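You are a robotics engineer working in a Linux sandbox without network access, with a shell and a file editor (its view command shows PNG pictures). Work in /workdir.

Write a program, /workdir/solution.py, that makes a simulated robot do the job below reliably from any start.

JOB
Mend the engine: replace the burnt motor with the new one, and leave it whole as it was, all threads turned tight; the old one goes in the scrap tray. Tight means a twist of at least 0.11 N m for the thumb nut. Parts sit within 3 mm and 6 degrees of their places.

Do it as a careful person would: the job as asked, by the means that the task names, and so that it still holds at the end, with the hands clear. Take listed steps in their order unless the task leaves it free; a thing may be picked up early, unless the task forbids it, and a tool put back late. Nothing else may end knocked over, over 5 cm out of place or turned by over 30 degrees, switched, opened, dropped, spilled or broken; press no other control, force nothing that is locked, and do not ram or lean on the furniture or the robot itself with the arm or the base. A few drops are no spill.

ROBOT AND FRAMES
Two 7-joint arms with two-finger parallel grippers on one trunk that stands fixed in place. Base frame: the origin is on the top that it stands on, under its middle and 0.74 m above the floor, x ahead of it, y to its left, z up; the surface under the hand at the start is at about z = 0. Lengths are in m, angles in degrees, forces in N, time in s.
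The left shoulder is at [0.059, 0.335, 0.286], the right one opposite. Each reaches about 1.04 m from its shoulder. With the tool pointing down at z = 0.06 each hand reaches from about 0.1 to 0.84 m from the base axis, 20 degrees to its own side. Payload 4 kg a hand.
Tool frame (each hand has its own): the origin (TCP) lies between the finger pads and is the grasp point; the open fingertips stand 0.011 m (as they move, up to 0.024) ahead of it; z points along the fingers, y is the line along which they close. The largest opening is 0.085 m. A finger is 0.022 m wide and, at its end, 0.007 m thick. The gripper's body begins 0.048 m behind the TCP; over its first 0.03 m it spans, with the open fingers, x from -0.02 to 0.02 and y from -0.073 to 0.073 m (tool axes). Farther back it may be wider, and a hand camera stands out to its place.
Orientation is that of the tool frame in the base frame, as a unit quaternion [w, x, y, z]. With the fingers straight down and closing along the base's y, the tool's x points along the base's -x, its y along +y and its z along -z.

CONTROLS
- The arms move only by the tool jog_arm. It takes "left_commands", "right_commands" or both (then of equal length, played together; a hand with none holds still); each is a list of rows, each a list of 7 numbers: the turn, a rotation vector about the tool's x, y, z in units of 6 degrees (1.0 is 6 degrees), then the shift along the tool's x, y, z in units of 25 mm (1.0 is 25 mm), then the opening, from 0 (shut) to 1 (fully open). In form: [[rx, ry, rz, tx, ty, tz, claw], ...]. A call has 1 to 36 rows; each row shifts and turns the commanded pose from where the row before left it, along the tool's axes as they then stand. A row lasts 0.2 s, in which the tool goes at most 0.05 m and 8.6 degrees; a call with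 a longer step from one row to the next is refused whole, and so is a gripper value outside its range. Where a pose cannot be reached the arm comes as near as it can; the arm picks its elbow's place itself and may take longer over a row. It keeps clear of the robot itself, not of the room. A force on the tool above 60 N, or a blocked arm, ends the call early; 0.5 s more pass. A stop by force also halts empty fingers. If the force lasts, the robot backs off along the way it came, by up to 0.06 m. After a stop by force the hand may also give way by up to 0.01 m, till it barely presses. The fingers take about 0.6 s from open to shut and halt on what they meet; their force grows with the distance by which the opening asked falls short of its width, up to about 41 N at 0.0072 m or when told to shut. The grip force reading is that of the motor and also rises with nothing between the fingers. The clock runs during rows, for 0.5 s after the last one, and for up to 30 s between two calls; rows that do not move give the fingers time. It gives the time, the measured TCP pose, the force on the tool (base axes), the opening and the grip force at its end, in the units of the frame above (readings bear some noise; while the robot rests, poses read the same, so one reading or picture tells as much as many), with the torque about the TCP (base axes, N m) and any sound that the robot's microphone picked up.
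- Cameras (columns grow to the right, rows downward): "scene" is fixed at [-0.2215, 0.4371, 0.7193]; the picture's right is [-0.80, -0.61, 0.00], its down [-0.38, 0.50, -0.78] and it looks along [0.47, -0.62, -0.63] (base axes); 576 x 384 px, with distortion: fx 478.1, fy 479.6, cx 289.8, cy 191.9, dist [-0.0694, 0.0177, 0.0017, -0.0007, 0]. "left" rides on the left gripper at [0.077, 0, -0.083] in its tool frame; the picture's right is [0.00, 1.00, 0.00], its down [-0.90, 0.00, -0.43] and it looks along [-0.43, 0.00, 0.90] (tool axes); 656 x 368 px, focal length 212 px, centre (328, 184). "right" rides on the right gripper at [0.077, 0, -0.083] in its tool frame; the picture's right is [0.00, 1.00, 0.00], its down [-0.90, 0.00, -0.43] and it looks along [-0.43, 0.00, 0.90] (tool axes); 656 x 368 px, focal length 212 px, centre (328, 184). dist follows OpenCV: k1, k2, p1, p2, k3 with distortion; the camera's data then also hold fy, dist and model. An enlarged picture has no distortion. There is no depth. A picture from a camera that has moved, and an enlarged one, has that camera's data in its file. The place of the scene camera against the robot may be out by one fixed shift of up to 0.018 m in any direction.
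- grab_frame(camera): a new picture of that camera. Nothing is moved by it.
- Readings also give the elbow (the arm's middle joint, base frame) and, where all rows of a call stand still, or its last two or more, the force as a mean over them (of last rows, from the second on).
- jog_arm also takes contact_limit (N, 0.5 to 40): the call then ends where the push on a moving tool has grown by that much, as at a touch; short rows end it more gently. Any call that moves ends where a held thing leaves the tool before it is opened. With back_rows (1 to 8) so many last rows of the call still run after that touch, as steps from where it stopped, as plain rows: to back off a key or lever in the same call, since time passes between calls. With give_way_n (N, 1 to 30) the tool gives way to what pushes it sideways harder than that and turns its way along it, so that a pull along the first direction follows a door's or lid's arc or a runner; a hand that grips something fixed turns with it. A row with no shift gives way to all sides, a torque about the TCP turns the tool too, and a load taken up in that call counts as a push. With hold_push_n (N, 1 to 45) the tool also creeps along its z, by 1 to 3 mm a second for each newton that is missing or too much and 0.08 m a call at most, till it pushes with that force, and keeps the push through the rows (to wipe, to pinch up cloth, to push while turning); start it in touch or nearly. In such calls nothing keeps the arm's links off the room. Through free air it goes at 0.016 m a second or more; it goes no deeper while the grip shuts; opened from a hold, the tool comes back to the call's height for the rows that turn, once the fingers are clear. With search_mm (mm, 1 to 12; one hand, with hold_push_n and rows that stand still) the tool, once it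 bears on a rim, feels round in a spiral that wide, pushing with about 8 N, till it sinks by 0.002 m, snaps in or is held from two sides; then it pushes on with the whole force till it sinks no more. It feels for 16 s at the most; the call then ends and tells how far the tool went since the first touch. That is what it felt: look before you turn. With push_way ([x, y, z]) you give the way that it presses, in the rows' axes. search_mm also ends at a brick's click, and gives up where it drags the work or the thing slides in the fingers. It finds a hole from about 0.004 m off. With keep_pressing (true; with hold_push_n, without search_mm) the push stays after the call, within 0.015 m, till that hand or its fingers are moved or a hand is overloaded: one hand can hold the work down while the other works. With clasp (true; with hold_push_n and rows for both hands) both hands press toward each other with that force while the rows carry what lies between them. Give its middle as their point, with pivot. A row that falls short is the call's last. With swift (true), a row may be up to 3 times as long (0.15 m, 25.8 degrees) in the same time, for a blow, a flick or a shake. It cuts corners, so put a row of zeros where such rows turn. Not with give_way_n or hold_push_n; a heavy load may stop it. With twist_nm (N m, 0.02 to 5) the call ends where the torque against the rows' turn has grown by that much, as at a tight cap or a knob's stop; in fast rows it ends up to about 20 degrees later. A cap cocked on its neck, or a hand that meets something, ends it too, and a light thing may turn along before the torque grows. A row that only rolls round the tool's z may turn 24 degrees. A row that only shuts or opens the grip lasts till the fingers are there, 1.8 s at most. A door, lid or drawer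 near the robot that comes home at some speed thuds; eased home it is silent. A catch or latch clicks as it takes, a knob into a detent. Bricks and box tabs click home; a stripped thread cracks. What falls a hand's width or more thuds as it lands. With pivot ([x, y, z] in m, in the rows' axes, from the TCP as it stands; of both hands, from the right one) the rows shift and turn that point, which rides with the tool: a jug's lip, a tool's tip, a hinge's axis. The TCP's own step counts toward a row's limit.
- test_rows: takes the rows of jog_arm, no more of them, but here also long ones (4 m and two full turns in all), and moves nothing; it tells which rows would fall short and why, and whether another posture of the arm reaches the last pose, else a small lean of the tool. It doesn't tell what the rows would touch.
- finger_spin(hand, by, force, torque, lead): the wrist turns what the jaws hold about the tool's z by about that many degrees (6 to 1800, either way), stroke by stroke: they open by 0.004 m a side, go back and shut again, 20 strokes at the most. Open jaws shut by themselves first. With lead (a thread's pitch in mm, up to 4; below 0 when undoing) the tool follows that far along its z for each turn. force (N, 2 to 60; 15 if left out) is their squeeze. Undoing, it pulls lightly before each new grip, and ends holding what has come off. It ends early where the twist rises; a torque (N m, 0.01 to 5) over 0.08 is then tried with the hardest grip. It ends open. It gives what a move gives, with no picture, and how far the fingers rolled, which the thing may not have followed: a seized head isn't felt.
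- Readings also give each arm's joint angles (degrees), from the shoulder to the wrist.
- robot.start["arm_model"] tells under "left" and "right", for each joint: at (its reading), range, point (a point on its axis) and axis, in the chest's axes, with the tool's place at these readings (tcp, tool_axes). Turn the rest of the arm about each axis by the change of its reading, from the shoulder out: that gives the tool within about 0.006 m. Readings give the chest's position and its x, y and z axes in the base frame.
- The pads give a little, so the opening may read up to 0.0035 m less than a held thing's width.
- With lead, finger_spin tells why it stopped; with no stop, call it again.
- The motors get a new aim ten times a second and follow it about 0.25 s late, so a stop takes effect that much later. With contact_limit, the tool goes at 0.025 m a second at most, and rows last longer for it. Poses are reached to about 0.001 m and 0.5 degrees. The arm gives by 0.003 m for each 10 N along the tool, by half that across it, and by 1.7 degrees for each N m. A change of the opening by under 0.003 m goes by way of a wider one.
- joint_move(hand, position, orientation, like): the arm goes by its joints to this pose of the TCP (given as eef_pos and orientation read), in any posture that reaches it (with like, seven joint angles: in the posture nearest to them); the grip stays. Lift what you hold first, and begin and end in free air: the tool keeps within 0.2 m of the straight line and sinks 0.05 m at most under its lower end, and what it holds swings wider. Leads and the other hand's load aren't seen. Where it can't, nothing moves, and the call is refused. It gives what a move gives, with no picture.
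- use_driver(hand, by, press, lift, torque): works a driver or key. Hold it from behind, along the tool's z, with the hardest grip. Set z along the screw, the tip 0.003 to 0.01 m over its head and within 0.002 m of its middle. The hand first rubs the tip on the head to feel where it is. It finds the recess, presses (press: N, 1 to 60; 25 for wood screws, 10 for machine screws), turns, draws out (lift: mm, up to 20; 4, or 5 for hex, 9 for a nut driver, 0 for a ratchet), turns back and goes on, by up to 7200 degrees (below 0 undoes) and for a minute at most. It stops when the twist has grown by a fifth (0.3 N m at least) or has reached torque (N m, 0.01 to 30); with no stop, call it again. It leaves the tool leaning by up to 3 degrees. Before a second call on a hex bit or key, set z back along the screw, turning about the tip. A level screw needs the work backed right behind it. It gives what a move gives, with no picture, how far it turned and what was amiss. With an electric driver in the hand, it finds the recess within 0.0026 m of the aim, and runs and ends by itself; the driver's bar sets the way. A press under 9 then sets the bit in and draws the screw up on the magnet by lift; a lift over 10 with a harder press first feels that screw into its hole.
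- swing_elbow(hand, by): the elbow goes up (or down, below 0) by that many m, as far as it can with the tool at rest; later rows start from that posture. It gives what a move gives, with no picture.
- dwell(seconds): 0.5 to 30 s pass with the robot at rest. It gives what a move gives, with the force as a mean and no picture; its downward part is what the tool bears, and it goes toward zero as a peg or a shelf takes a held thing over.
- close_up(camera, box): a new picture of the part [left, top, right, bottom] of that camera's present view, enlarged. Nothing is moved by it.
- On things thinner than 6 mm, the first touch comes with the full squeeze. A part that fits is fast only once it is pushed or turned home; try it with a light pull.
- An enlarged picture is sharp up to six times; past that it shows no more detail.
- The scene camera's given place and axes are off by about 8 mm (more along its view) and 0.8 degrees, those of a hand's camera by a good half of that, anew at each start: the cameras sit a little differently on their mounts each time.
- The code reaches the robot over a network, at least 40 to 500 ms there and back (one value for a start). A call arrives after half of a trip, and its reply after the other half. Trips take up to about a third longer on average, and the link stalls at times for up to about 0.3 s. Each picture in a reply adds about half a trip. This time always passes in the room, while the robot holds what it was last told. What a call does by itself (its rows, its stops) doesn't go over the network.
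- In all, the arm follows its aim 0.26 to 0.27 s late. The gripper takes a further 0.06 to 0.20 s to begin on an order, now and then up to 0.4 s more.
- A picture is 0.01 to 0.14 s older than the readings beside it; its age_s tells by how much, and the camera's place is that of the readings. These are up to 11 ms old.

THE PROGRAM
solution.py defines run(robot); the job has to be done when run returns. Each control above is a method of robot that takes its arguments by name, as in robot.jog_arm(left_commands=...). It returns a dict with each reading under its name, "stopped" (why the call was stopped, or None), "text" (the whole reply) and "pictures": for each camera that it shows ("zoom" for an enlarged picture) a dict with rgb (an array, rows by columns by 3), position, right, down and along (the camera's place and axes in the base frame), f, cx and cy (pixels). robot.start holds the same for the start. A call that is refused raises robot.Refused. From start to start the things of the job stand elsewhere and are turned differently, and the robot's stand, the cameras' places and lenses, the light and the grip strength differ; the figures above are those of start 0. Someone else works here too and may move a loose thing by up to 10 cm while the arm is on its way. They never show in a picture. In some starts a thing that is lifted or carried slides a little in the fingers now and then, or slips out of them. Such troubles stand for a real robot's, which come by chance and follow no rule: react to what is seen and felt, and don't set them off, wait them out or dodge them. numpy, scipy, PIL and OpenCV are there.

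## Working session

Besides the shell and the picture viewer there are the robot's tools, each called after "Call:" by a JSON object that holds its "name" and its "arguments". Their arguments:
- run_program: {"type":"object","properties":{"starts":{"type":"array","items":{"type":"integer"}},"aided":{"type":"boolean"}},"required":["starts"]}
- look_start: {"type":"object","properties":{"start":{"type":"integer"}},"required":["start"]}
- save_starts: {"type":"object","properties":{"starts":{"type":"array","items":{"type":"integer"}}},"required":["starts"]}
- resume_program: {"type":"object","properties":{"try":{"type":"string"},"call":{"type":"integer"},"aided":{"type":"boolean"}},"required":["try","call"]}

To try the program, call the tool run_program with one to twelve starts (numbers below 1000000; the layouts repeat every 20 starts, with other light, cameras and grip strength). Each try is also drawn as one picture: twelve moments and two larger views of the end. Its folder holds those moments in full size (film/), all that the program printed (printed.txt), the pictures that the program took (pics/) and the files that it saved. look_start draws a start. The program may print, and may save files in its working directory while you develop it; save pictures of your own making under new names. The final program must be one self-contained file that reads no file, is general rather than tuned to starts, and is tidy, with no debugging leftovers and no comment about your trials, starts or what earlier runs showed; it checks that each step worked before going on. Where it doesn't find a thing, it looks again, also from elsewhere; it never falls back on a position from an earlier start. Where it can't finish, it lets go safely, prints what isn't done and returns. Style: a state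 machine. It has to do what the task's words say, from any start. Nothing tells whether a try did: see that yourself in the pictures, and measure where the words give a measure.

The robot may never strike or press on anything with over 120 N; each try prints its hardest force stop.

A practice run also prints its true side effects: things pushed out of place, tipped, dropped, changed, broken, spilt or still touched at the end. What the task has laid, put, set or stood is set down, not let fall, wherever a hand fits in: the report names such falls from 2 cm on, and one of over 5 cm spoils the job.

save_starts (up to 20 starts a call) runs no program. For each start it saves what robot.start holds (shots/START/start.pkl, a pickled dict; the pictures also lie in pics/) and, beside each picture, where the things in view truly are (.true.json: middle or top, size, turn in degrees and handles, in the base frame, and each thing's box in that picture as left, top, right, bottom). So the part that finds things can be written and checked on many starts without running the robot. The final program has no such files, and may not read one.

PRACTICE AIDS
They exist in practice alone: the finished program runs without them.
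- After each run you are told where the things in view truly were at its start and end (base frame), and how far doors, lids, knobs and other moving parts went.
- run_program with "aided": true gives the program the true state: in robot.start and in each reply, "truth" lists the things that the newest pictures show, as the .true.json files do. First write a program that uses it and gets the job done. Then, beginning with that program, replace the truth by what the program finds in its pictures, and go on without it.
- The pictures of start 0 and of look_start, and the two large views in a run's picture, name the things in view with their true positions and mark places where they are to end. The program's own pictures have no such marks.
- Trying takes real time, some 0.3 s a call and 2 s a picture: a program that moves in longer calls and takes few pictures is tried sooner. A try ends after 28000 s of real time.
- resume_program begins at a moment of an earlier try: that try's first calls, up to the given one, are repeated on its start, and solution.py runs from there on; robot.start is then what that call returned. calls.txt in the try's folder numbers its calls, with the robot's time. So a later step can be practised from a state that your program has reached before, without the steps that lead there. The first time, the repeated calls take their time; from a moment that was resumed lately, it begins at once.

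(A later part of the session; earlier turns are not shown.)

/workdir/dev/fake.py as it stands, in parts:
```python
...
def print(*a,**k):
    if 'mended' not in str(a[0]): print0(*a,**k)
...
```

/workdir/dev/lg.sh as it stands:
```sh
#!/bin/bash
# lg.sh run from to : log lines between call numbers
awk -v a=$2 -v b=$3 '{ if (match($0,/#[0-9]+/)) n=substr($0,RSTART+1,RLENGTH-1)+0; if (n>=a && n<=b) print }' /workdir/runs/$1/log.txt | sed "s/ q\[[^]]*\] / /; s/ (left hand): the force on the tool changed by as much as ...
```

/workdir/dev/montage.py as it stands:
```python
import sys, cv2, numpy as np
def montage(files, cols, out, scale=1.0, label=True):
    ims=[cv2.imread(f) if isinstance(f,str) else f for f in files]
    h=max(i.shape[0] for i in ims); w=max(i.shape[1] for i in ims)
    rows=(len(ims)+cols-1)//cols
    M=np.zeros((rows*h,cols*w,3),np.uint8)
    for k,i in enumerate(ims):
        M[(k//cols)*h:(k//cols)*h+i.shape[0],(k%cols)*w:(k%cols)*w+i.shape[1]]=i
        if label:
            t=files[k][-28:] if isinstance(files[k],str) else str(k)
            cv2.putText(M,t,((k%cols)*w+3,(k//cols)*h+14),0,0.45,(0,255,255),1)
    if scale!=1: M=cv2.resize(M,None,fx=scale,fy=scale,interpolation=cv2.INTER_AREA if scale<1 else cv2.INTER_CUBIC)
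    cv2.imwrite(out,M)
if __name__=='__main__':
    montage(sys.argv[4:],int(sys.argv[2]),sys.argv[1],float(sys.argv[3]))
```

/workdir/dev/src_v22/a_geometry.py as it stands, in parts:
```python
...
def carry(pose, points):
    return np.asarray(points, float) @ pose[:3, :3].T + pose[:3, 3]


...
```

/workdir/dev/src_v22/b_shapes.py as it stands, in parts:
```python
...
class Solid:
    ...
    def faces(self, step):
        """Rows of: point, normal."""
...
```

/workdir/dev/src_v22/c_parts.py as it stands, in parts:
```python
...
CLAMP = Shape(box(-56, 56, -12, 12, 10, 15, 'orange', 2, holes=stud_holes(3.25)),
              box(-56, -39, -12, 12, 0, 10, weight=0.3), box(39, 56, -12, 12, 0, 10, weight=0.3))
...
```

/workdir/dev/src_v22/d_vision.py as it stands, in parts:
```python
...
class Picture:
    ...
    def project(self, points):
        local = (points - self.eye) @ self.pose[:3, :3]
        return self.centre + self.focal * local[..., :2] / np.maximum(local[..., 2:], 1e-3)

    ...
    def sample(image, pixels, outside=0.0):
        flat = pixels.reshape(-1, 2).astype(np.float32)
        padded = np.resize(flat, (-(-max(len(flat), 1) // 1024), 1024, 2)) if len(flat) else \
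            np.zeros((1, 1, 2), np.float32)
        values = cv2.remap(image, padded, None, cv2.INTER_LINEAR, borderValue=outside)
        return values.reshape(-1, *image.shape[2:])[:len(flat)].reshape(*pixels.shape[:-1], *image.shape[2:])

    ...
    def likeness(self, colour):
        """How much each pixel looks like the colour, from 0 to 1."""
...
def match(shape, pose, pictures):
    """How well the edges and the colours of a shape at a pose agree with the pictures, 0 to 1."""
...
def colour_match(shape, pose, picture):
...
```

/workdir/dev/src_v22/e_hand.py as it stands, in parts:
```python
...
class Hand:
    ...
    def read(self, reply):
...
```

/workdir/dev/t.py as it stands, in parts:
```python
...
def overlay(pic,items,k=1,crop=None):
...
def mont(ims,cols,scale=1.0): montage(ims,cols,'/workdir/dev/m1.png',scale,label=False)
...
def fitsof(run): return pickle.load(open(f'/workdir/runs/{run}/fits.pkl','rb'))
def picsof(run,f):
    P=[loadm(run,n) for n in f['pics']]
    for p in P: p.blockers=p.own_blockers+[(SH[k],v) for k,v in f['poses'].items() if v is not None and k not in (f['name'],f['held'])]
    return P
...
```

```bash
cd /workdir && dev/lg.sh 022_start55 668 790 200 | grep -v "^ #.* 1r w31\|^ #.* 1r w15" | head -75
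```

```text
 #668 1480.2 l 3r w85 at [179. 22.5 193.3] [ 0.2 0.2 -0.1] f[-0.3, -0.7, -0.4] tz0.02 o85.3 
 #672 1483.2 l 3r w85 at [178.8 -78.8 192.4] [0.1 0.2 0.2] f[0.0, -0.3, -0.4] tz0.02 o85.3 
 FIT confirm chassis pics [669, 673] n 76 marks [0.81, 0.81, 0.18] [180.8 3.5 62.4] yaw -90.9 tilt 0.3 | ERR [0.8 0.5 0.4] true yaw -91.0 tilt 0
 FIT confirm rear nut pics [669, 673] n 26 marks [0.54, 0.54, 0.54] [181. 20.5 114.3] yaw -90.9 tilt 0.8 | ERR [1. 0.5 0.3] true yaw -152.0 tilt 0
PICK front nut #673 t 1483.2
 #676 1492.0 l 19r w38 at [470.9 329.9 109.3] [-269.8 -0.1 0.1] f[0.1, 0.2, 0.1] tz-0.01 o38.2 
 FIT confirm front nut pics [677] n 110 marks [0.0, 0.0, 0.0] [469.1 321.2 8. ] yaw 90.4 tilt 0.1 | ERR [39.1 36.2 -0. ] true yaw -117.0 tilt 180
!! PICK, front nut: it is not where it was
RECOVER front nut #677 t 1492.0
 #678 1493.9 l 1r w38 at [470.8 330. 109.2] [-269.8 -0.1 -0.1] f[-0.6, 0.4, -0.4] tz0.03 o38.2 
 #679 1496.5 l 9r w38 {cl: 7} at [469.7 330.1 155.2] [-269.8 -0.2 -0.2] f[0.3, -0.3, 0.5] tz-0.02 o38.2 
 #680 1499.4 SWING [0.4699, 0.3305, 0.1551] [8.8, 24.1, 12.6, 107.1, -6.9, 49.5, -83.0] [0.2304, 0.31, 0.6708] None
FIND front nut #680 t 1499.4
 #683 1501.7 l 3r w85 at [518.9 330.1 239.8] [-270. -0.1 -0.2] f[-0.3, 0.4, -0.9] tz-0.01 o85.1 
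 FIT locate front nut pics [684] n 25110 marks [0.69, 0.69, 0.69, 0.68] [430.8 285. 8. ] yaw -47.8 tilt 180.0 | ERR [0.8 0. 0. ] true yaw -117.0 tilt 180
 #687 1505.6 l 4r w85 at [479.5 326.1 118.2] [-269.9 -0.2 -0. ] f[0.6, -0.2, -0.3] tz-0.01 o85.1 
 #691 1509.3 l 7r w85 at [367.9 277.3 119. ] [-224.5 0. 0.1] f[0.2, 0.0, -0.7] tz0.04 o85.1 
 FIT locate front nut pics [688, 692] n 6570 marks [0.72, 0.72, 0.71, 0.7] [430.7 285. 9.3] yaw -13.1 tilt 177.9 | ERR [ 0.7 -0. 1.3] true yaw -117.0 tilt 180
PICK front nut #692 t 1509.3
 #695 1522.2 l 35r w38 at [409.5 358.7 81.1] [-73.5 -47.7 -14.1] f[0.6, 0.5, 0.8] tz-0.03 o38.1 
 FIT confirm front nut pics [696] n 110 marks [0.76, 0.76, 0.76] [431. 284.9 8.6] yaw -13.0 tilt 179.9 | ERR [ 1. -0.1 0.6] true yaw -117.0 tilt 180
 #697 1527.4 l 18r w38 {cl: 6} at [427.4 297.4 24.9] [-73. -47.9 -14.8] f[-0.3, -0.3, -0.1] tz0.01 o38.1 
 #698 1529.0 l 1r w0 at [427.2 297.4 25. ] [-73. -47.9 -14.6] f[-0.2, -1.1, 0.2] tz-0.03 o20.8 
 #699 1530.5 l 3r w0 {cl: 7} at [427.3 297.1 39.4] [-73. -48. -14.7] f[-0.8, -0.3, 0.5] tz0.01 o20.8 
 #700 1533.4 SWING [0.4268, 0.297, 0.0395] [-44.1, 52.5, -14.8, 123.6, -62.7, 41.2, 167.5] [0.2956, 0.5643, 0.5453] None
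 HOLD 0.022 False [ -6.5 -11.3 -8.4] [-120. 112.6 -65. ]
LAY_ASIDE front nut #700 t 1533.4
 #703 1547.5 l 35r w0 at [471.3 351.8 60.4] [-210.1 -17.4 -30.2] f[0.2, -1.1, -0.1] tz0.0 o20.8 
 FIT seatings front nut pics [704] n 1 marks [0.49] [484.7 344.1 46.2] yaw -123.1 tilt 95.2 | ERR [-0.3 0.1 0.2] true yaw 65.0 tilt 95
 FIT seatings front nut pics [704] n 1431 marks [0.44, 0.43, 0.18] [495.7 337.8 41.1] yaw -121.2 tilt 91.8 | ERR [10.7 -6.2 -4.9] true yaw 65.0 tilt 95
 HELD front nut stayed True ready False | was [484.4 344.2 45.9] yaw -123.1 tilt 95.2 | ERR [-0.6 0.2 -0.1] true yaw 65.0 tilt 95 | now ERR [-0.3 0.1 0.2] tr
 #705 1550.4 l 6r w0 {cl: 5} at [471.2 352.5 32.1] [-209.9 -17.4 -30.3] f[0.6, -0.2, -0.2] tz0.0 o20.8 
 #706 1552.5 l 10r w0 {cl: 4} at [471.2 352.2 26.1] [-209.9 -17.2 -30.2] f[-1.1, 0.5, 0.4] tz0.01 o20.8 stop 6 C
 #707 1554.0 l 1r w37 at [471.2 352.2 26. ] [-209.6 -17.5 -29.9] f[-0.1, -0.4, -0.7] tz-0.01 o36.5 
 #708 1558.3 l 17r w37 {cl: 7} at [429.3 376.4 96.4] [-209.6 -17.5 -29.9] f[-0.4, 0.9, 0.1] tz0.01 o36.5 
 FIT confirm front nut pics [709] n 110 marks [0.63, 0.63, 0.63] [483.8 345.3 10.8] yaw -120.7 tilt 90.0 | ERR [-0.2 0.3 -0.2] true yaw 60.0 tilt 90
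PICK front nut #709 t 1558.3
 #712 1567.7 l 33r w38 at [530.4 316.8 100.8] [-30.9 15.5 25.2] f[0.4, -0.2, 0.3] tz0.02 o38.5 
 FIT confirm front nut pics [713] n 110 marks [0.63, 0.63, 0.63] [484.5 344.7 10.9] yaw -120.0 tilt 90.0 | ERR [ 0.5 -0.3 -0.1] true yaw 60.0 tilt 90
 #714 1572.7 l 17r w38 {cl: 6} at [495.9 338.4 29.1] [-29.9 15. 26.2] f[0.2, 0.8, 0.1] tz-0.01 o38.5 
 #715 1574.0 l 1r w38 at [494.8 337.5 26.7] [-30. 14.8 25.9] f[-0.9, 0.6, -0.2] tz-0.01 o38.5 
 #716 1575.1 l 1r w38 at [495.5 339.1 28.5] [-30. 15. 26.1] f[-0.1, 0.5, 0.2] tz-0.02 o38.5 
 #717 1576.2 l 1r w38 at [496. 338.1 27.2] [-30. 15.1 26.2] f[0.1, 0.1, -0.3] tz-0.01 o38.5 
 #718 1577.7 l 1r w0 at [496. 338. 27.1] [-30. 14.9 26. ] f[0.8, 0.3, 0.6] tz0.01 o21.4 
 #719 1579.3 l 3r w0 {cl: 7} at [496. 338.8 42. ] [-30. 14.9 26. ] f[-0.3, 0.0, 0.1] tz-0.01 o21.4 
 HOLD 0.022 False [ -8.1 -14.1 21.3] [ 60. 52. -30.]
LAY_ASIDE front nut #719 t 1579.3
 #722 1583.8 l 11r w0 at [487.5 381.8 59.8] [-30. -26.1 -45.2] f[0.0, -0.1, -0.2] tz0.03 o21.4 
 FIT seatings front nut pics [723] n 1 marks [0.65] [500.1 374.6 44.6] yaw -90.2 tilt 7.8 | ERR [0.1 0.6 0.6] true yaw 16.0 tilt 8
 FIT seatings front nut pics [723] n 1431 marks [0.75, 0.74, 0.64] [504.6 371.8 34.5] yaw -90.3 tilt 9.8 | ERR [ 4.6 -2.2 -9.5] true yaw 16.0 tilt 8
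 HELD front nut stayed True ready False | was [499.9 374.7 44.4] yaw -90.2 tilt 7.8 | ERR [-0.1 0.7 0.4] true yaw 16.0 tilt 8 | now ERR [0.1 0.6 0.6] true 
 #724 1586.7 l 6r w0 {cl: 5} at [487.6 380.1 29.4] [-30.1 -25.9 -44.6] f[-0.2, 0.0, 0.2] tz-0.03 o21.4 
 #725 1588.7 l 9r w0 {cl: 4} at [486.9 380.8 24.5] [-29.8 -25.9 -45.4] f[1.0, 0.2, 1.0] tz-0.01 o21.4 stop 5 C
 #726 1590.0 l 1r w37 at [486.9 380.7 24.5] [-29.8 -25.9 -45.4] f[0.1, 0.3, -0.3] tz-0.03 o37.2 
 #727 1594.3 l 17r w37 {cl: 7} at [428.1 414.5 76.9] [-29.8 -25.9 -45.4] f[-0.8, 0.7, 0.0] tz0.01 o37.2 
 FIT confirm front nut pics [728] n 110 marks [0.8, 0.8, 0.8] [498.9 374.5 8. ] yaw -90.2 tilt 0.0 | ERR [-0.1 0.5 0. ] true yaw 16.0 tilt 0
PICK front nut #728 t 1594.3
 #729 1598.1 SWING [0.4283, 0.4141, 0.0767] [-60.5, 46.7, -10.2, 141.8, 74.5, -46.2, 12.6] [0.2035, 0.5979, 0.5744] None
 #732 1602.9 l 15r w38 at [498.7 374.8 111.2] [-90.2 0. 0.2] f[-0.5, 0.6, -0.7] tz0.0 o37.2 
 FIT confirm front nut pics [733] n 110 marks [0.66, 0.66, 0.66] [499.1 374.5 8. ] yaw -89.9 tilt 0.0 | ERR [0.1 0.5 0. ] true yaw 16.0 tilt 0
 #734 1608.0 l 17r w38 {cl: 6} at [499.9 375.2 25.5] [-90.1 -0.1 0.2] f[-0.5, 0.2, 0.0] tz-0.02 o37.2 
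 #735 1609.0 l 1r w38 at [499.2 374. 26.9] [-90.2 0.3 -0.2] f[-0.3, 0.2, -0.1] tz0.0 o37.2 
 #736 1610.4 l 1r w0 at [499.1 374.3 26.8] [-90.2 -0.1 -0.6] f[0.3, -0.1, -0.2] tz-0.01 o21.2 
 #737 1612.0 l 3r w0 {cl: 7} at [498.7 374. 42.3] [-90.2 -0.1 -0.6] f[0.4, 0.7, 0.6] tz0.02 o21.2 
 HOLD 0.022 True [ 0.2 0. 26.8] [ 0. 0. -0.]
FIT front nut #737 t 1612.0
 test_rows row 9, 10, 11, 12 (row 9: joint 6, 7 at its end (1 is at the shoulder); short by 0.033 m and 6.0 degrees; another posture of the arm reaches the last pose)
 test_rows row 9, 10, 11 (row 9: joint 6, 7 at its end (1 is at the shoulder); short by 0.075 m and 14.0 degrees; another posture of the arm reaches the last pose)
 test_rows row 9, 10, 11 (row 9: joint 6, 7 at its end (1 is at the shoulder); short by 0.073 m and 14.0 degrees; another posture of the arm reaches the last pose)
 test_rows row 10, 11, 12, 13 (row 10: joint 6, 7 at its end (1 is at the shoulder); short by 0.029 m and 4.0 degrees; another posture of the arm reaches the last pose)
 test_rows row 9, 10, 11, 12 (row 9: joint 6, 7 at its end (1 is at the shoulder); short by 0.039 m and 7.0 degrees; another posture of the arm reaches the last pose)
 test_rows row 10, 11, 12, 13 (row 10: joint 6, 7 at its end (1 is at the shoulder); short by 0.025 m and 4.0 degrees; another posture of the arm reaches the last pose)
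 test_rows row 9, 10, 11 (row 9: joint 6, 7 at its end (1 is at the shoulder); short by 0.081 m and 15.0 degrees; another posture of the arm reaches the last pose)
 test_rows row 11, 12, 13, 14, 15 (row 11: joint 6, 7 at its end (1 is at the shoulder); short by 0.036 m and 7.0 degrees; another posture of the arm reaches the last pose)
!! FIT, front nut: there is no clear way for the hand
```

```bash
cd /workdir && python3 dev/brief.py 022 | grep -A40 "start61" | cut -c1-200 | head -60; ls runs/022_start61 | grep -v pkl; tail -5 runs/022_start61/log.txt | cut -c1-200
```

```text
022_start61 sw sw sw sw sw sw [PICK, clamp: it is not where it was #373] [MAKE_ROOM, clamp: there is no way to take hold of it #435] sw sw [MAKE_ROOM, clamp: it is not where it was #607] sw sw sw [MEN

022_start77 sw sw sw sw JM [PICK, new motor: the fingers met something on the way in #280] sw sw sw sw sw sw sw [MENDED #618] END 1208.7  

022_start97 sw sw sw sw JM sw sw sw sw sw sw sw [MENDED #588] END 1251.3  

calls.txt
film
film.png
log.txt
pics
printed.txt
solution.py
  FIT confirm scrap tray pics [934, 939] n 328 marks [0.63, 0.63, 0.63] [ 181.5 -128.7   20.3] yaw -89.8 tilt 1.3 | ERR [1.5 1.3 1.3] true yaw -90.0 tilt 0 cpu 0.3
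  FIT confirm burnt motor pics [934, 939] n 328 marks [0.63, 0.63, 0.63] [ 182.  -131.2   26. ] yaw -89.6 tilt 0.2 | ERR [-0.  -0.2  0. ] true yaw -90.0 tilt 0 cpu 0.3
    #941 1549.3 l 5r w85  at [ 217.  -165.5  300.6] [45.2 -0.2  0.2] f[-0.2, 0.3, -0.1] tz0.01 o85.2 q[-92, -32, -146, 67, -18, 85, -102] 
!! The engine is mended, both nuts are tight and the burnt motor is in the scrap tray.
END 1549.3
```

```bash
cd /workdir && grep -n "nut pics" runs/022_start61/log.txt | tail -8 | cut -c1-220; dev/lg.sh 022_start61 365 620 170 | grep -v "1r w" | grep "!!\|^[A-Z]\|FIT locate\|FIT confirm clamp\|hp" | head -70; grep "#7[23][0-9] " runs/022_start55/log.txt | grep -o "#7[0-9]* \|q\[.*\]" | paste -sd' ' | cut -c1-900
```

```text
671:  FIT seatings rear nut pics [812] n 1431 marks [0.44, 0.41, 0.39] [178.6  59.  123.9] yaw 104.5 tilt 14.3 | ERR [  2.6 -11.  -12.1] true yaw 91.0 tilt 0 cpu 0.1
719:  FIT confirm rear nut pics [856, 860] n 26 marks [0.5, 0.5, 0.14] [177.6  70.1 114.4] yaw -89.5 tilt 1.1 | ERR [-0.4  0.1  0.4] true yaw 67.0 tilt 0 cpu 0.2
723:  FIT confirm front nut pics [865] n 110 marks [0.75, 0.75, 0.75] [468.5 380.8   8. ] yaw -89.8 tilt 0.1 | ERR [-0.5 -0.2 -0. ] true yaw -102.0 tilt 0 cpu 0.1
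730:  FIT seatings front nut pics [871] n 1 marks [0.43] [178.3 -26.  137.9] yaw 98.4 tilt 0.6 | ERR [ 0.3 -0.  -0.1] true yaw 86.0 tilt 1 cpu 0.1
731:  FIT seatings front nut pics [871] n 1431 marks [0.4, 0.34, 0.34] [179.9 -39.3 124.2] yaw 98.4 tilt 15.5 | ERR [  1.9 -13.3 -13.8] true yaw 86.0 tilt 1 cpu 0.1
782:  FIT confirm front nut pics [918, 922] n 26 marks [0.5, 0.5, 0.08] [179.8 -26.3 113.9] yaw -88.5 tilt 0.9 | ERR [ 0.8 -0.3 -0.1] true yaw 55.0 tilt 0 cpu 0.2
787:  FIT confirm front nut pics [926, 930] n 110 marks [0.54, 0.54, 0.54] [180.  -26.2 114.1] yaw -88.7 tilt 1.0 | ERR [ 1.  -0.2  0.1] true yaw 55.0 tilt 0 cpu 0.2
788:  FIT confirm rear nut pics [926, 930] n 110 marks [0.45, 0.45, 0.45] [178.6  69.7 114.4] yaw -89.4 tilt 1.1 | ERR [-0.4 -0.3  0.4] true yaw 67.0 tilt 0 cpu 0.1
 FIT locate clamp pics [369, 373] n 23652 marks [0.22, 0.22, 0.22, 0.22] [176.7 3.5 77.2] yaw -89.2 tilt 176.5 | ERR [ -0.3 -18.5 10.2] true yaw -90.0 tilt 0
 FIT locate clamp pics [369, 373] n 52670 marks [0.28, 0.28, 0.28, 0.28] [176.8 22.2 67. ] yaw -89.4 tilt 0.8 | ERR [-0.2 0.2 0. ] true yaw -90.0 tilt 0
PICK clamp #373 t 645.7
 FIT confirm clamp pics [377] n 328 marks [0.24, 0.08, 0.0] [ 188. -176.2 12.9] yaw -1.2 tilt 165.5
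!! PICK, clamp: it is not where it was
RECOVER clamp #377 t 659.7
FIND clamp #379 t 663.3
 FIT locate clamp pics [383] n 488592 marks [0.26, 0.25, 0.22, 0.19] [195.2 12.3 53.7] yaw 89.1 tilt 180.0 | ERR [ 18.2 -9.7 -13.3] true yaw -90.0 tilt 0
 FIT locate clamp pics [383] n 52670 marks [0.27, 0.24, 0.22, 0.2] [175.6 26.9 67.4] yaw -93.4 tilt 24.1 | ERR [-1.4 4.9 0.4] true yaw -90.0 tilt 0
 FIT locate clamp pics [387, 391] n 23652 marks [0.43, 0.34, 0.32, 0.23] [191.3 22.5 57.3] yaw -89.5 tilt 72.6 | ERR [14.3 0.5 -9.7] true yaw -90.0 tilt 0
 FIT locate clamp pics [387, 391] n 52670 marks [0.25, 0.22, 0.16, 0.14] [177. 22.2 67. ] yaw -89.4 tilt 0.4 | ERR [-0. 0.2 -0. ] true yaw -90.0 tilt 0
 FIT locate clamp pics [395, 399] n 23652 marks [0.31, 0.31, 0.3, 0.29] [195.3 18.4 59.2] yaw -90.7 tilt 92.5 | ERR [18.3 -3.6 -7.8] true yaw -90.0 tilt 0
 FIT locate clamp pics [395, 399] n 52670 marks [0.34, 0.34, 0.33, 0.33] [177. 22.1 66.9] yaw -89.5 tilt 0.6 | ERR [-0. 0.1 -0.1] true yaw -90.0 tilt 0
 FIT locate clamp pics [403] n 520668 marks [0.27, 0.26, 0.23, 0.22] [196. 17.8 58.2] yaw -89.2 tilt 90.0 | ERR [19. -4.2 -8.8] true yaw -90.0 tilt 0
 FIT locate clamp pics [403] n 52670 marks [0.19, 0.18, 0.17, 0.16] [175.2 21.9 64.8] yaw -92.4 tilt 12.8 | ERR [-1.8 -0.1 -2.2] true yaw -90.0 tilt 0
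 FIT locate clamp pics [407, 411] n 23652 marks [0.29, 0.29, 0.26, 0.25] [195.2 20.2 58.8] yaw -88.7 tilt 92.4 | ERR [18.2 -1.8 -8.2] true yaw -90.0 tilt 0
 FIT locate clamp pics [407, 411] n 52670 marks [0.33, 0.33, 0.2, 0.11] [177.1 22. 66.8] yaw -89.5 tilt 1.1 | ERR [ 0.1 -0. -0.2] true yaw -90.0 tilt 0
 FIT locate clamp pics [415] n 459432 marks [0.27, 0.27, 0.24, 0.24] [193.4 21.5 58.1] yaw -89.5 tilt 90.0 | ERR [16.4 -0.5 -8.9] true yaw -90.0 tilt 0
 FIT locate clamp pics [415] n 52670 marks [0.13, 0.13, 0.12, 0.09] [186.5 19.9 65.4] yaw -100.2 tilt 11.1 | ERR [ 9.5 -2.1 -1.6] true yaw -90.0 tilt 0
 FIT locate clamp pics [419] n 203472 marks [0.3, 0.29, 0.24, 0.24] [196.9 20.7 58.2] yaw -87.9 tilt 90.0 | ERR [19.9 -1.3 -8.8] true yaw -90.0 tilt 0
 FIT locate clamp pics [419] n 52670 marks [0.25, 0.23, 0.21, 0.21] [181.4 32.1 88.9] yaw -91.4 tilt 15.2 | ERR [ 4.4 10.1 21.9] true yaw -90.0 tilt 0
 FIT locate clamp pics [423, 427] n 23652 marks [0.25, 0.24, 0.23, 0.22] [195.1 27.2 58.1] yaw -86.2 tilt 91.8 | ERR [18.1 5.2 -8.9] true yaw -90.0 tilt 0
 FIT locate clamp pics [423, 427] n 52670 marks [0.26, 0.26, 0.26, 0.25] [177.8 22.4 69.8] yaw -89.6 tilt 0.9 | ERR [0.8 0.4 2.8] true yaw -90.0 tilt 0
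 FIT locate clamp pics [431] n 189864 marks [0.12, 0.11, 0.11, 0.11] [263. 225.6 12. ] yaw 80.8 tilt 90.0
 FIT locate clamp pics [435] n 103680 marks [0.13, 0.13, 0.1, 0.09] [423.9 382.6 23.5] yaw -178.0 tilt 180.0
PICK clamp #435 t 733.7
MAKE_ROOM clamp #435 t 733.7
PICK clamp #435 t 733.7
MAKE_ROOM clamp #435 t 733.7
!! MAKE_ROOM, clamp: there is no way to take hold of it
RECOVER clamp #435 t 733.7
FIND clamp #437 t 742.1
 FIT locate clamp pics [441] n 514188 marks [0.32, 0.32, 0.24, 0.22] [195.9 19.7 58.1] yaw -89.6 tilt 90.1 | ERR [18.9 -2.3 -8.9] true yaw -90.0 tilt 0
 FIT locate clamp pics [441] n 52670 marks [0.18, 0.18, 0.17, 0.17] [182.8 30. 99.9] yaw -93.2 tilt 17.1 | ERR [ 5.8 8. 32.9] true yaw -90.0 tilt 0
 FIT locate clamp pics [445, 449] n 23652 marks [0.26, 0.26, 0.25, 0.25] [194.8 21.5 54.9] yaw 90.6 tilt 94.4 | ERR [ 17.8 -0.5 -12.1] true yaw -90.0 tilt 0
 FIT locate clamp pics [445, 449] n 52670 marks [0.4, 0.4, 0.4, 0.4] [177.4 22.3 66.9] yaw -89.5 tilt 1.6 | ERR [ 0.4 0.3 -0.1] true yaw -90.0 tilt 0
 FIT locate clamp pics [453, 457] n 23652 marks [0.28, 0.27, 0.27, 0.21] [177. 5.8 76.7] yaw 90.7 tilt 178.0 | ERR [ 0. -16.2 9.7] true yaw -90.0 tilt 0
 FIT locate clamp pics [453, 457] n 52670 marks [0.36, 0.36, 0.36, 0.36] [177.2 22.3 66.8] yaw -89.5 tilt 1.4 | ERR [ 0.2 0.3 -0.2] true yaw -90.0 tilt 0
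 FIT locate clamp pics [461] n 546588 marks [0.29, 0.18, 0.17, 0.16] [196.4 20. 58.2] yaw 91.1 tilt 90.0 | ERR [19.4 -2. -8.8] true yaw -90.0 tilt 0
 FIT locate clamp pics [461] n 52670 marks [0.22, 0.22, 0.21, 0.21] [184.4 28.8 96.6] yaw -94.2 tilt 17.3 | ERR [ 7.4 6.8 29.6] true yaw -90.0 tilt 0
 FIT locate clamp pics [465, 469] n 23652 marks [0.29, 0.28, 0.28, 0.27] [194.3 32.5 49.8] yaw 91.5 tilt 168.7 | ERR [ 17.3 10.5 -17.2] true yaw -90.0 tilt 0
 FIT locate clamp pics [465, 469] n 52670 marks [0.21, 0.19, 0.16, 0.14] [177.3 21.6 68.6] yaw -89.1 tilt 1.7 | ERR [ 0.3 -0.4 1.6] true yaw -90.0 tilt 0
 FIT locate clamp pics [473, 477] n 23652 marks [0.28, 0.27, 0.27, 0.24] [176.6 22. 77.3] yaw 90.7 tilt 177.7 | ERR [-0.4 0. 10.3] true yaw -90.0 tilt 0
 FIT locate clamp pics [473, 477] n 52670 marks [0.35, 0.35, 0.35, 0.35] [176.9 22.1 67.3] yaw -89.4 tilt 0.9 | ERR [-0.1 0.1 0.3] true yaw -90.0 tilt 0
 FIT locate clamp pics [481] n 542376 marks [0.29, 0.29, 0.26, 0.25] [ 189.3 -181.7 21.4] yaw 177.6 tilt 89.9 | ERR [ 12.3 -203.7 -45.6] true yaw -90.0 tilt 0
 FIT locate clamp pics [481] n 52670 marks [0.24, 0.24, 0.18, 0.17] [171.1 0.8 89.4] yaw -92.0 tilt 16.9 | ERR [ -5.9 -21.2 22.4] true yaw -90.0 tilt 0
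 FIT locate clamp pics [485, 489] n 23652 marks [0.31, 0.31, 0.3, 0.27] [ 189.9 -188. 10.6] yaw 174.6 tilt 81.9
 FIT locate clamp pics [493, 497] n 23652 marks [0.38, 0.36, 0.17, 0.17] [ 178.3 -183.7 5.5] yaw 178.5 tilt 96.7
 FIT locate clamp pics [501] n 184032 marks [0.18, 0.17, 0.14, 0.09] [219.2 110.6 32.4] yaw -90.2 tilt 89.8 | ERR [ 42.2 88.6 -34.6] true yaw -90.0 tilt 0
 FIT locate clamp pics [501] n 52670 marks [0.39, 0.38, 0.36, 0.36] [178. 40.6 79.4] yaw -94.3 tilt 7.7 | ERR [ 1. 18.6 12.4] true yaw -90.0 tilt 0
 FIT locate clamp pics [505, 509] n 23652 marks [0.16, 0.16, 0.15, 0.15] [183.5 41.2 57.3] yaw -89.2 tilt 100.7 | ERR [ 6.5 19.2 -9.7] true yaw -90.0 tilt 0
 FIT locate clamp pics [505, 509] n 52670 marks [0.2, 0.2, 0.16, 0.14] [177.7 21.6 69.9] yaw -88.6 tilt 3.4 | ERR [ 0.7 -0.4 2.9] true yaw -90.0 tilt 0
 FIT locate clamp pics [513] n 124416 marks [0.15, 0.13, 0.13, 0.13] [459.9 378.3 23.5] yaw 2.8 tilt 0.0
 FIT locate clamp pics [517] n 199584 marks [0.24, 0.23, 0.19, 0.05] [558. 611.9 7.5] yaw -0.9 tilt 0.0
 FIT locate clamp pics [521, 526] n 23652 marks [0.25, 0.23, 0.22, 0.22] [554.9 620.5 5.6] yaw -178.2 tilt 160.7
 FIT locate clamp pics [530, 534] n 23652 marks [0.27, 0.27, 0.26, 0.25] [543.9 620.5 5.2] yaw -179.2 tilt 161.6
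 FIT locate clamp pics [538, 542] n 23652 marks [0.28, 0.28, 0.28, 0.23] [514.9 619. 8.7] yaw -179.3 tilt 161.6
PICK clamp #542 t 865.5
 FIT confirm clamp pics [546] n 328 marks [0.78, 0.78, 0.78] [178.1 22.1 67. ] yaw 90.4 tilt 1.5 | ERR [1.1 0.1 0. ] true yaw -90.0 tilt 0
FIT clamp #553 t 885.1
 #561 904.5 l 2r w0 {hp: 8, 'search_mm': 3} at [177.2 22.5 90.4] [-89.7 -0. 0.2] f[0.1, 0.5, 1.4] tz-0.01 o23.9 stop 2 : it sank and bears again, or is held from two side
MEASURE clamp #562 t 905.5
 FIT confirm clamp pics [567, 571] n 76 marks [0.33, 0.33, 0.21] [177.1 22.7 66.9] yaw -89.6 tilt 0.5 | ERR [ 0.1 -0.3 -0.1] true yaw 90.0 tilt 0
FIND clamp #571 t 910.8
 FIT locate clamp pics [575] n 505116 marks [0.24, 0.22, 0.19, 0.18] [196.2 25.6 58. ] yaw 90.1 tilt 90.1 | ERR [19.2 2.6 -9. ] true yaw 90.0 tilt 0
 FIT locate clamp pics [575] n 52670 marks [0.23, 0.22, 0.22, 0.2] [178.1 20.9 72.8] yaw -88.7 tilt 4.1 | ERR [ 1.1 -2.1 5.8] true yaw 90.0 tilt 0
 FIT locate clamp pics [579, 583] n 23652 marks [0.26, 0.25, 0.25, 0.23] [196.3 27.9 60.7] yaw -92.0 tilt 92.9 | ERR [19.3 4.9 -6.3] true yaw 90.0 tilt 0
 FIT locate clamp pics [579, 583] n 52670 marks [0.42, 0.42, 0.42, 0.42] [176.9 22.7 66.5] yaw -89.5 tilt 0.9 | ERR [-0.1 -0.3 -0.5] true yaw 90.0 tilt 0
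 FIT locate clamp pics [587, 591] n 23652 marks [0.29, 0.29, 0.24, 0.24] [177. 4.6 77. ] yaw -89.4 tilt 177.4 | ERR [ 0. -18.4 10. ] true yaw 90.0 tilt 0
 FIT locate clamp pics [587, 591] n 52670 marks [0.34, 0.34, 0.34, 0.34] [177.2 22.6 67.1] yaw -89.5 tilt 1.2 | ERR [ 0.2 -0.4 0.1] true yaw 90.0 tilt 0
#722  q[-72, 63, -46, 137, 28, -24, 53] #724  q[-69, 67, -42, 136, 29, -27, 56] #725  q[-70, 68, -41, 136, 30, -29, 56] #726  q[-70, 68, -41, 136, 30, -29, 56] #727  q[-88, 62, -50, 141, 37, -16, 52] #728  #729  #732  q[12, 33, 26, 104, 161, -47, -66] #734  q[9, 42, 22, 108, 154, -35, -60] #735  q[9, 42, 22, 108, 154, -34, -61] #736  q[8, 42, 21, 108, 154, -34, -60] #737  q[10, 40, 23, 108, 155, -36, -61] #737 
```

View /workdir/runs/022_start61/film.png

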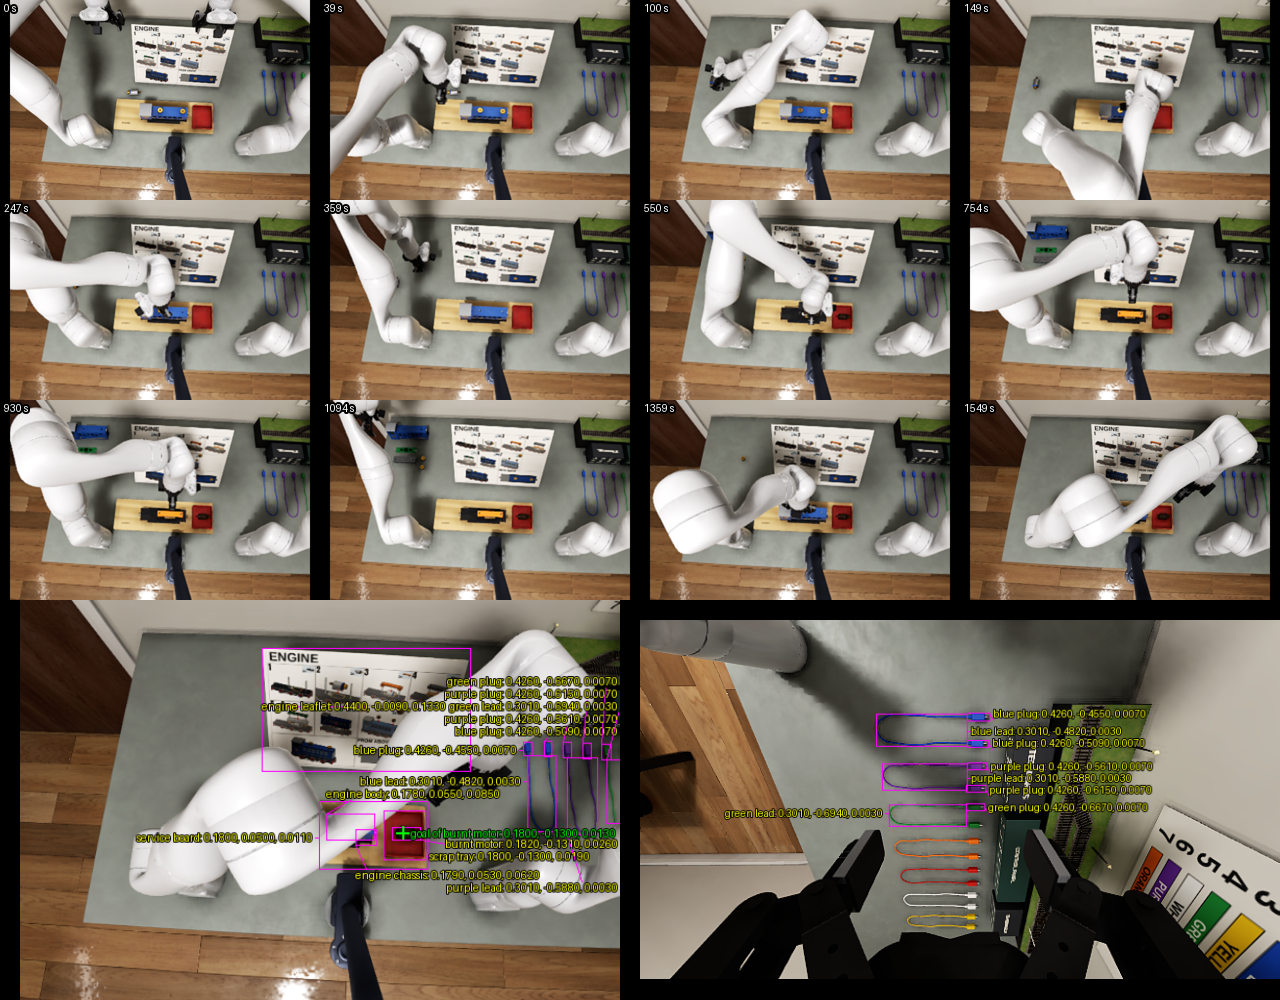

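```bash
cd /workdir && cat > dev/x.py <<'EOF'
exec(open('/workdir/dev/t.py').read())
run='022_start61'
F=fitsof(run)
ims=[]
for n in (571,373,):
    f=[f for f in F if f['pics'][-1]==n and f['name']=='clamp'][0]
    P=picsof(run,f)
    for p in P:
        pose=f['found'][0][1]
        ims.append(overlay(p,[]))
        lk=(p.likeness('orange')*255).astype(np.uint8)
        ims.append(cv2.cvtColor(lk,cv2.COLOR_GRAY2BGR))
        print(n,match(CLAMP,pose,[p]),colour_match(CLAMP,pose,p))
        pts=carry(pose,CLAMP.faces[CLAMP.faces[:,5]>0.5,:3]); px=p.project(pts)
        hsv=cv2.cvtColor(p.rgb.astype(np.float32)/255,cv2.COLOR_RGB2HSV)
        print(np.percentile(p.sample(hsv,px),[10,50,90],axis=0), np.percentile(p.sample(p.rgb,px),[50],axis=0))
mont(ims,4,0.5)
EOF
python3 dev/x.py
```

```text
571 0.45116432432411735 0.41887131333351135
[[25.9013  0.673   0.9567]
 [54.2975  0.7142  0.9989]
 [60.      0.8237  1.    ]] [[255. 238.  73.]]
571 0.21352143825392922 0.069245845079422
[[54.9619  0.3924  0.9944]
 [60.      0.5054  0.9995]
 [60.0602  0.6166  1.    ]] [[255. 255. 126.]]
373 0.13986402285185337 0.02707570418715477
[[ 43.9828   0.0923   0.3477]
 [ 60.       0.4594   0.9991]
 [195.7816   0.5868   1.    ]] [[255. 254. 128.]]
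373 0.3053296524129945 0.33743777871131897
[[24.6441  0.0698  0.1679]
 [59.9376  0.6874  0.9983]
 [60.3433  0.8179  1.    ]] [[254. 247.  76.]]
```

View /workdir/dev/m1.png

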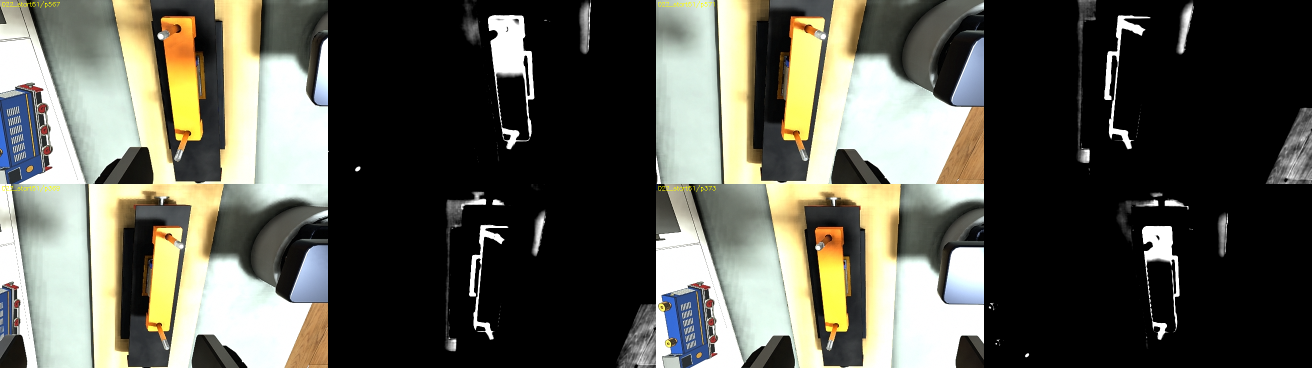

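```bash
cd /workdir && dev/lg.sh 022_start53 74 100 200 | grep -v "1r w" | head -32; echo; grep -v "FIT\|test_rows" runs/022_start40/log.txt | head -22 | cut -c1-220; grep -l "did not rise" runs/*/log.txt; cat runs/*/log.txt | grep -o "q\[.*\]" | tr -d 'q[],' | awk '{a=int($5/20)*20; h[a]++} END{for(k in h) print k,h[k]}' | sort -n | paste -sd';'
```

```text
 #75 161.9 l 19r w0 at [251.8 135.3 172.7] [-263.4 -0.3 -0.3] f[-0.1, 0.3, -0.5] tz-0.02 o0.1 stop 7 : the held thing left the tool; heard: thud
!! LAY_ASIDE, front nut: the hand did not get there (stop 7 : the held thing left the tool; the commanded pose is now the measured one)
RECOVER front nut #75 t 161.9
 #77 165.1 l 9r w0 {cl: 7} at [251.1 133.9 217.8] [-263.5 -0.3 -0.3] f[0.4, 0.6, -0.6] tz0.02 o0.1 
FIND front nut #77 t 165.1
 #80 166.2 l 2r w85 at [200.7 137.3 238.2] [-270. -0.2 -0.1] f[-0.2, -0.7, 0.6] tz0.02 o85.1 
 FIT locate front nut pics [82] n 311760 marks [0.55, 0.55, 0.54, 0.53] [241.8 104. 16.7] yaw 119.9 tilt 0.0 | ERR [14.8 14. -3.3] true yaw -50.0 tilt 74
 FIT locate front nut pics [82] n 5 marks [0.51, 0.16] [180.3 67.5 116. ] yaw -89.0 tilt 1.0 | ERR [0.3 1.5 2. ] true yaw -90.0 tilt 0
 FIT locate front nut pics [82] n 5 marks [0.0, 0.0] [179.9 -29.4 114. ] yaw -89.8 tilt 0.0 | ERR [ -0.1 -95.4 -0. ] true yaw -90.0 tilt 0
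 #85 172.0 l 5r w85 at [295.5 58.9 128.2] [-269.8 -0.1 0.1] f[0.1, 0.7, -0.1] tz0.0 o85.1 
 #90 179.8 l 30r w85 at [290.5 67.1 122.2] [-89.7 0.4 -0.1] f[-0.1, 0.9, -0.7] tz0.0 o85.1 
 FIT locate front nut pics [87, 92] n 6570 marks [0.2, 0.18, 0.17, 0.17] [245.4 104.8 45.8] yaw 178.4 tilt 178.2 | ERR [18.4 14.8 25.8] true yaw -50.0 tilt 74
 #95 183.0 l 4r w85 at [229.8 66.7 230.9] [-89.6 0. -0. ] f[-0.2, -0.6, 0.6] tz-0.01 o85.1 
 #100 185.2 l 3r w85 at [130.1 66.6 226.9] [-89.8 0.1 -0.2] f[0.0, -0.4, 0.3] tz0.02 o85.1 
 FIT locate front nut pics [97, 101] n 6570 marks [0.53, 0.53, 0.52, 0.5] [179.9 65.6 120.7] yaw 167.8 tilt 179.6 | ERR [-0.1 -0.4 6.7] true yaw -90.0 tilt 0
 FIT locate front nut pics [97, 101] n 5 marks [0.59, 0.59] [179.9 65.5 114.7] yaw -89.6 tilt 0.7 | ERR [-0.1 -0.5 0.7] true yaw -90.0 tilt 0

SURVEY None #1 t 0.0
    #2 3.5 r 13r w85  at [ 379.2 -500.7  379.2] [-270.     0.     0.2] f[0.6, 0.3, -0.7] tz0.0 o84.9 q[-16, 6, 15, 86, -2, 88, 120] 
    #3 6.1 l 10r w85  at [249.8  30.1 361. ] [-179.9    0.2    0. ] f[0.4, 0.3, -0.9] tz0.01 o85.1 q[172, -17, 98, 92, 17, 86, 105] 
    #5 8.2 l 6r w85  at [245.4  24.6 280.6] [-179.9   -0.6   -0.1] f[0.3, -0.5, -0.7] tz0.0 o85.1 q[175, -24, 96, 104, 25, 74, 94] 
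!! SURVEY: the hand did not get there (out of reach)
RECOVER None #5 t 8.2
    #6 9.0 l 1r w85  at [245.5  24.6 280.7] [-179.9   -0.7   -0.2] f[0.0, -0.7, -0.2] tz0.01 o85.1 q[175, -24, 96, 104, 25, 74, 94] 
    #7 9.9 SWING [0.2455, 0.0246, 0.2807] [175.3, -24.1, 96.4, 104.3, 25.1, 73.7, 94.4] [0.2258, 0.3322, 0.6748] None
PLAN None #7 t 9.9
SURVEY None #7 t 9.9
    #8 10.9 r 2r w85  at [ 380.4 -499.3  380.3] [-269.8   -0.1    0.2] f[0.3, 0.5, 0.0] tz0.02 o84.9 q[-15, 6, 14, 86, -1, 88, 120] 
    #9 12.3 l 7r w85  at [243.2  14.1 378.5] [-179.9   -0.7   -0.2] f[0.1, -0.6, 0.0] tz-0.04 o85.1 q[176, -19, 95, 88, 19, 89, 100] 
!! SURVEY: the hand did not get there (out of reach)
RECOVER None #9 t 12.3
    #10 13.1 l 1r w85  at [243.1  14.1 378.4] [-179.9   -0.7   -0.2] f[-0.7, -0.6, -0.6] tz-0.03 o85.1 q[175, -19, 95, 88, 19, 89, 100] 
    #11 14.0 SWING [0.2431, 0.0141, 0.3784] [175.4, -19.1, 95.4, 88.1, 19.1, 89.3, 100.2] [0.1927, 0.3262, 0.6881] None
PLAN None #11 t 14.0
SURVEY None #11 t 14.0
    #12 15.0 r 2r w85  at [ 379.6 -499.2  380.2] [89.8  0.2 -0.4] f[0.5, 0.2, -0.2] tz-0.01 o84.9 q[-16, 6, 15, 87, -2, 87, 120] 
    #13 16.6 l 5r w85  at [269.9 119.9 360. ] [-180.    -0.6    0.1] f[1.3, 0.2, 0.5] tz0.01 o85.1 q[139, -22, 68, 100, 20, 88, 107] 
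    #15 21.2 l 6r w85  at [237.   22.8 175.8] [-179.9    0.8    0.1] f[0.0, 0.2, 0.2] tz0.01 o85.1 q[89, 18, 37, 115, -14, 52, 135] 
    #16 22.0 l 1r w85  at [235.8  17.7 181.5] [-179.9   -0.3   -0.1] f[-0.2, -0.2, 0.9] tz0.03 o85.1 q[90, 18, 37, 115, -14, 52, 134] 
runs/021_start42/log.txt
runs/022_start40/log.txt
runs/022_start53/log.txt
runs/022_start55/log.txt
-120 4;-100 1;-80 7;-60 39;-40 3242;-20 1489;0 8224;20 1396;40 2018;60 538;80 6;120 6;140 23;160 2
```

Call:
{"name": "save_starts", "arguments": {"starts": [200,201,202,203,204,205,206,207,208,209,210,211,212,213,214,215,216,217,218,219]}}

```text
shots/200: start.pkl, pics/000_scene.true.json, pics/000_right.true.json, pics/000_left.true.json
shots/201: start.pkl, pics/000_scene.true.json, pics/000_right.true.json, pics/000_left.true.json
shots/202: start.pkl, pics/000_scene.true.json, pics/000_right.true.json, pics/000_left.true.json
shots/203: start.pkl, pics/000_scene.true.json, pics/000_right.true.json, pics/000_left.true.json
shots/204: start.pkl, pics/000_scene.true.json, pics/000_right.true.json, pics/000_left.true.json
shots/205: start.pkl, pics/000_scene.true.json, pics/000_right.true.json, pics/000_left.true.json
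shots/206: start.pkl, pics/000_scene.true.json, pics/000_right.true.json, pics/000_left.true.json
shots/207: start.pkl, pics/000_scene.true.json, pics/000_right.true.json, pics/000_left.true.json
shots/208: start.pkl, pics/000_scene.true.json, pics/000_right.true.json, pics/000_left.true.json
shots/209: start.pkl, pics/000_scene.true.json, pics/000_right.true.json, pics/000_left.true.json
shots/210: start.pkl, pics/000_scene.true.json, pics/000_right.true.json, pics/000_left.true.json
shots/211: start.pkl, pics/000_scene.true.json, pics/000_right.true.json, pics/000_left.true.json
shots/212: start.pkl, pics/000_scene.true.json, pics/000_right.true.json, pics/000_left.true.json
shots/213: start.pkl, pics/000_scene.true.json, pics/000_right.true.json, pics/000_left.true.json
shots/214: start.pkl, pics/000_scene.true.json, pics/000_right.true.json, pics/000_left.true.json
shots/215: start.pkl, pics/000_scene.true.json, pics/000_right.true.json, pics/000_left.true.json
shots/216: start.pkl, pics/000_scene.true.json, pics/000_right.true.json, pics/000_left.true.json
shots/217: start.pkl, pics/000_scene.true.json, pics/000_right.true.json, pics/000_left.true.json
shots/218: start.pkl, pics/000_scene.true.json, pics/000_right.true.json, pics/000_left.true.json
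shots/219: start.pkl, pics/000_scene.true.json, pics/000_right.true.json, pics/000_left.true.json
```

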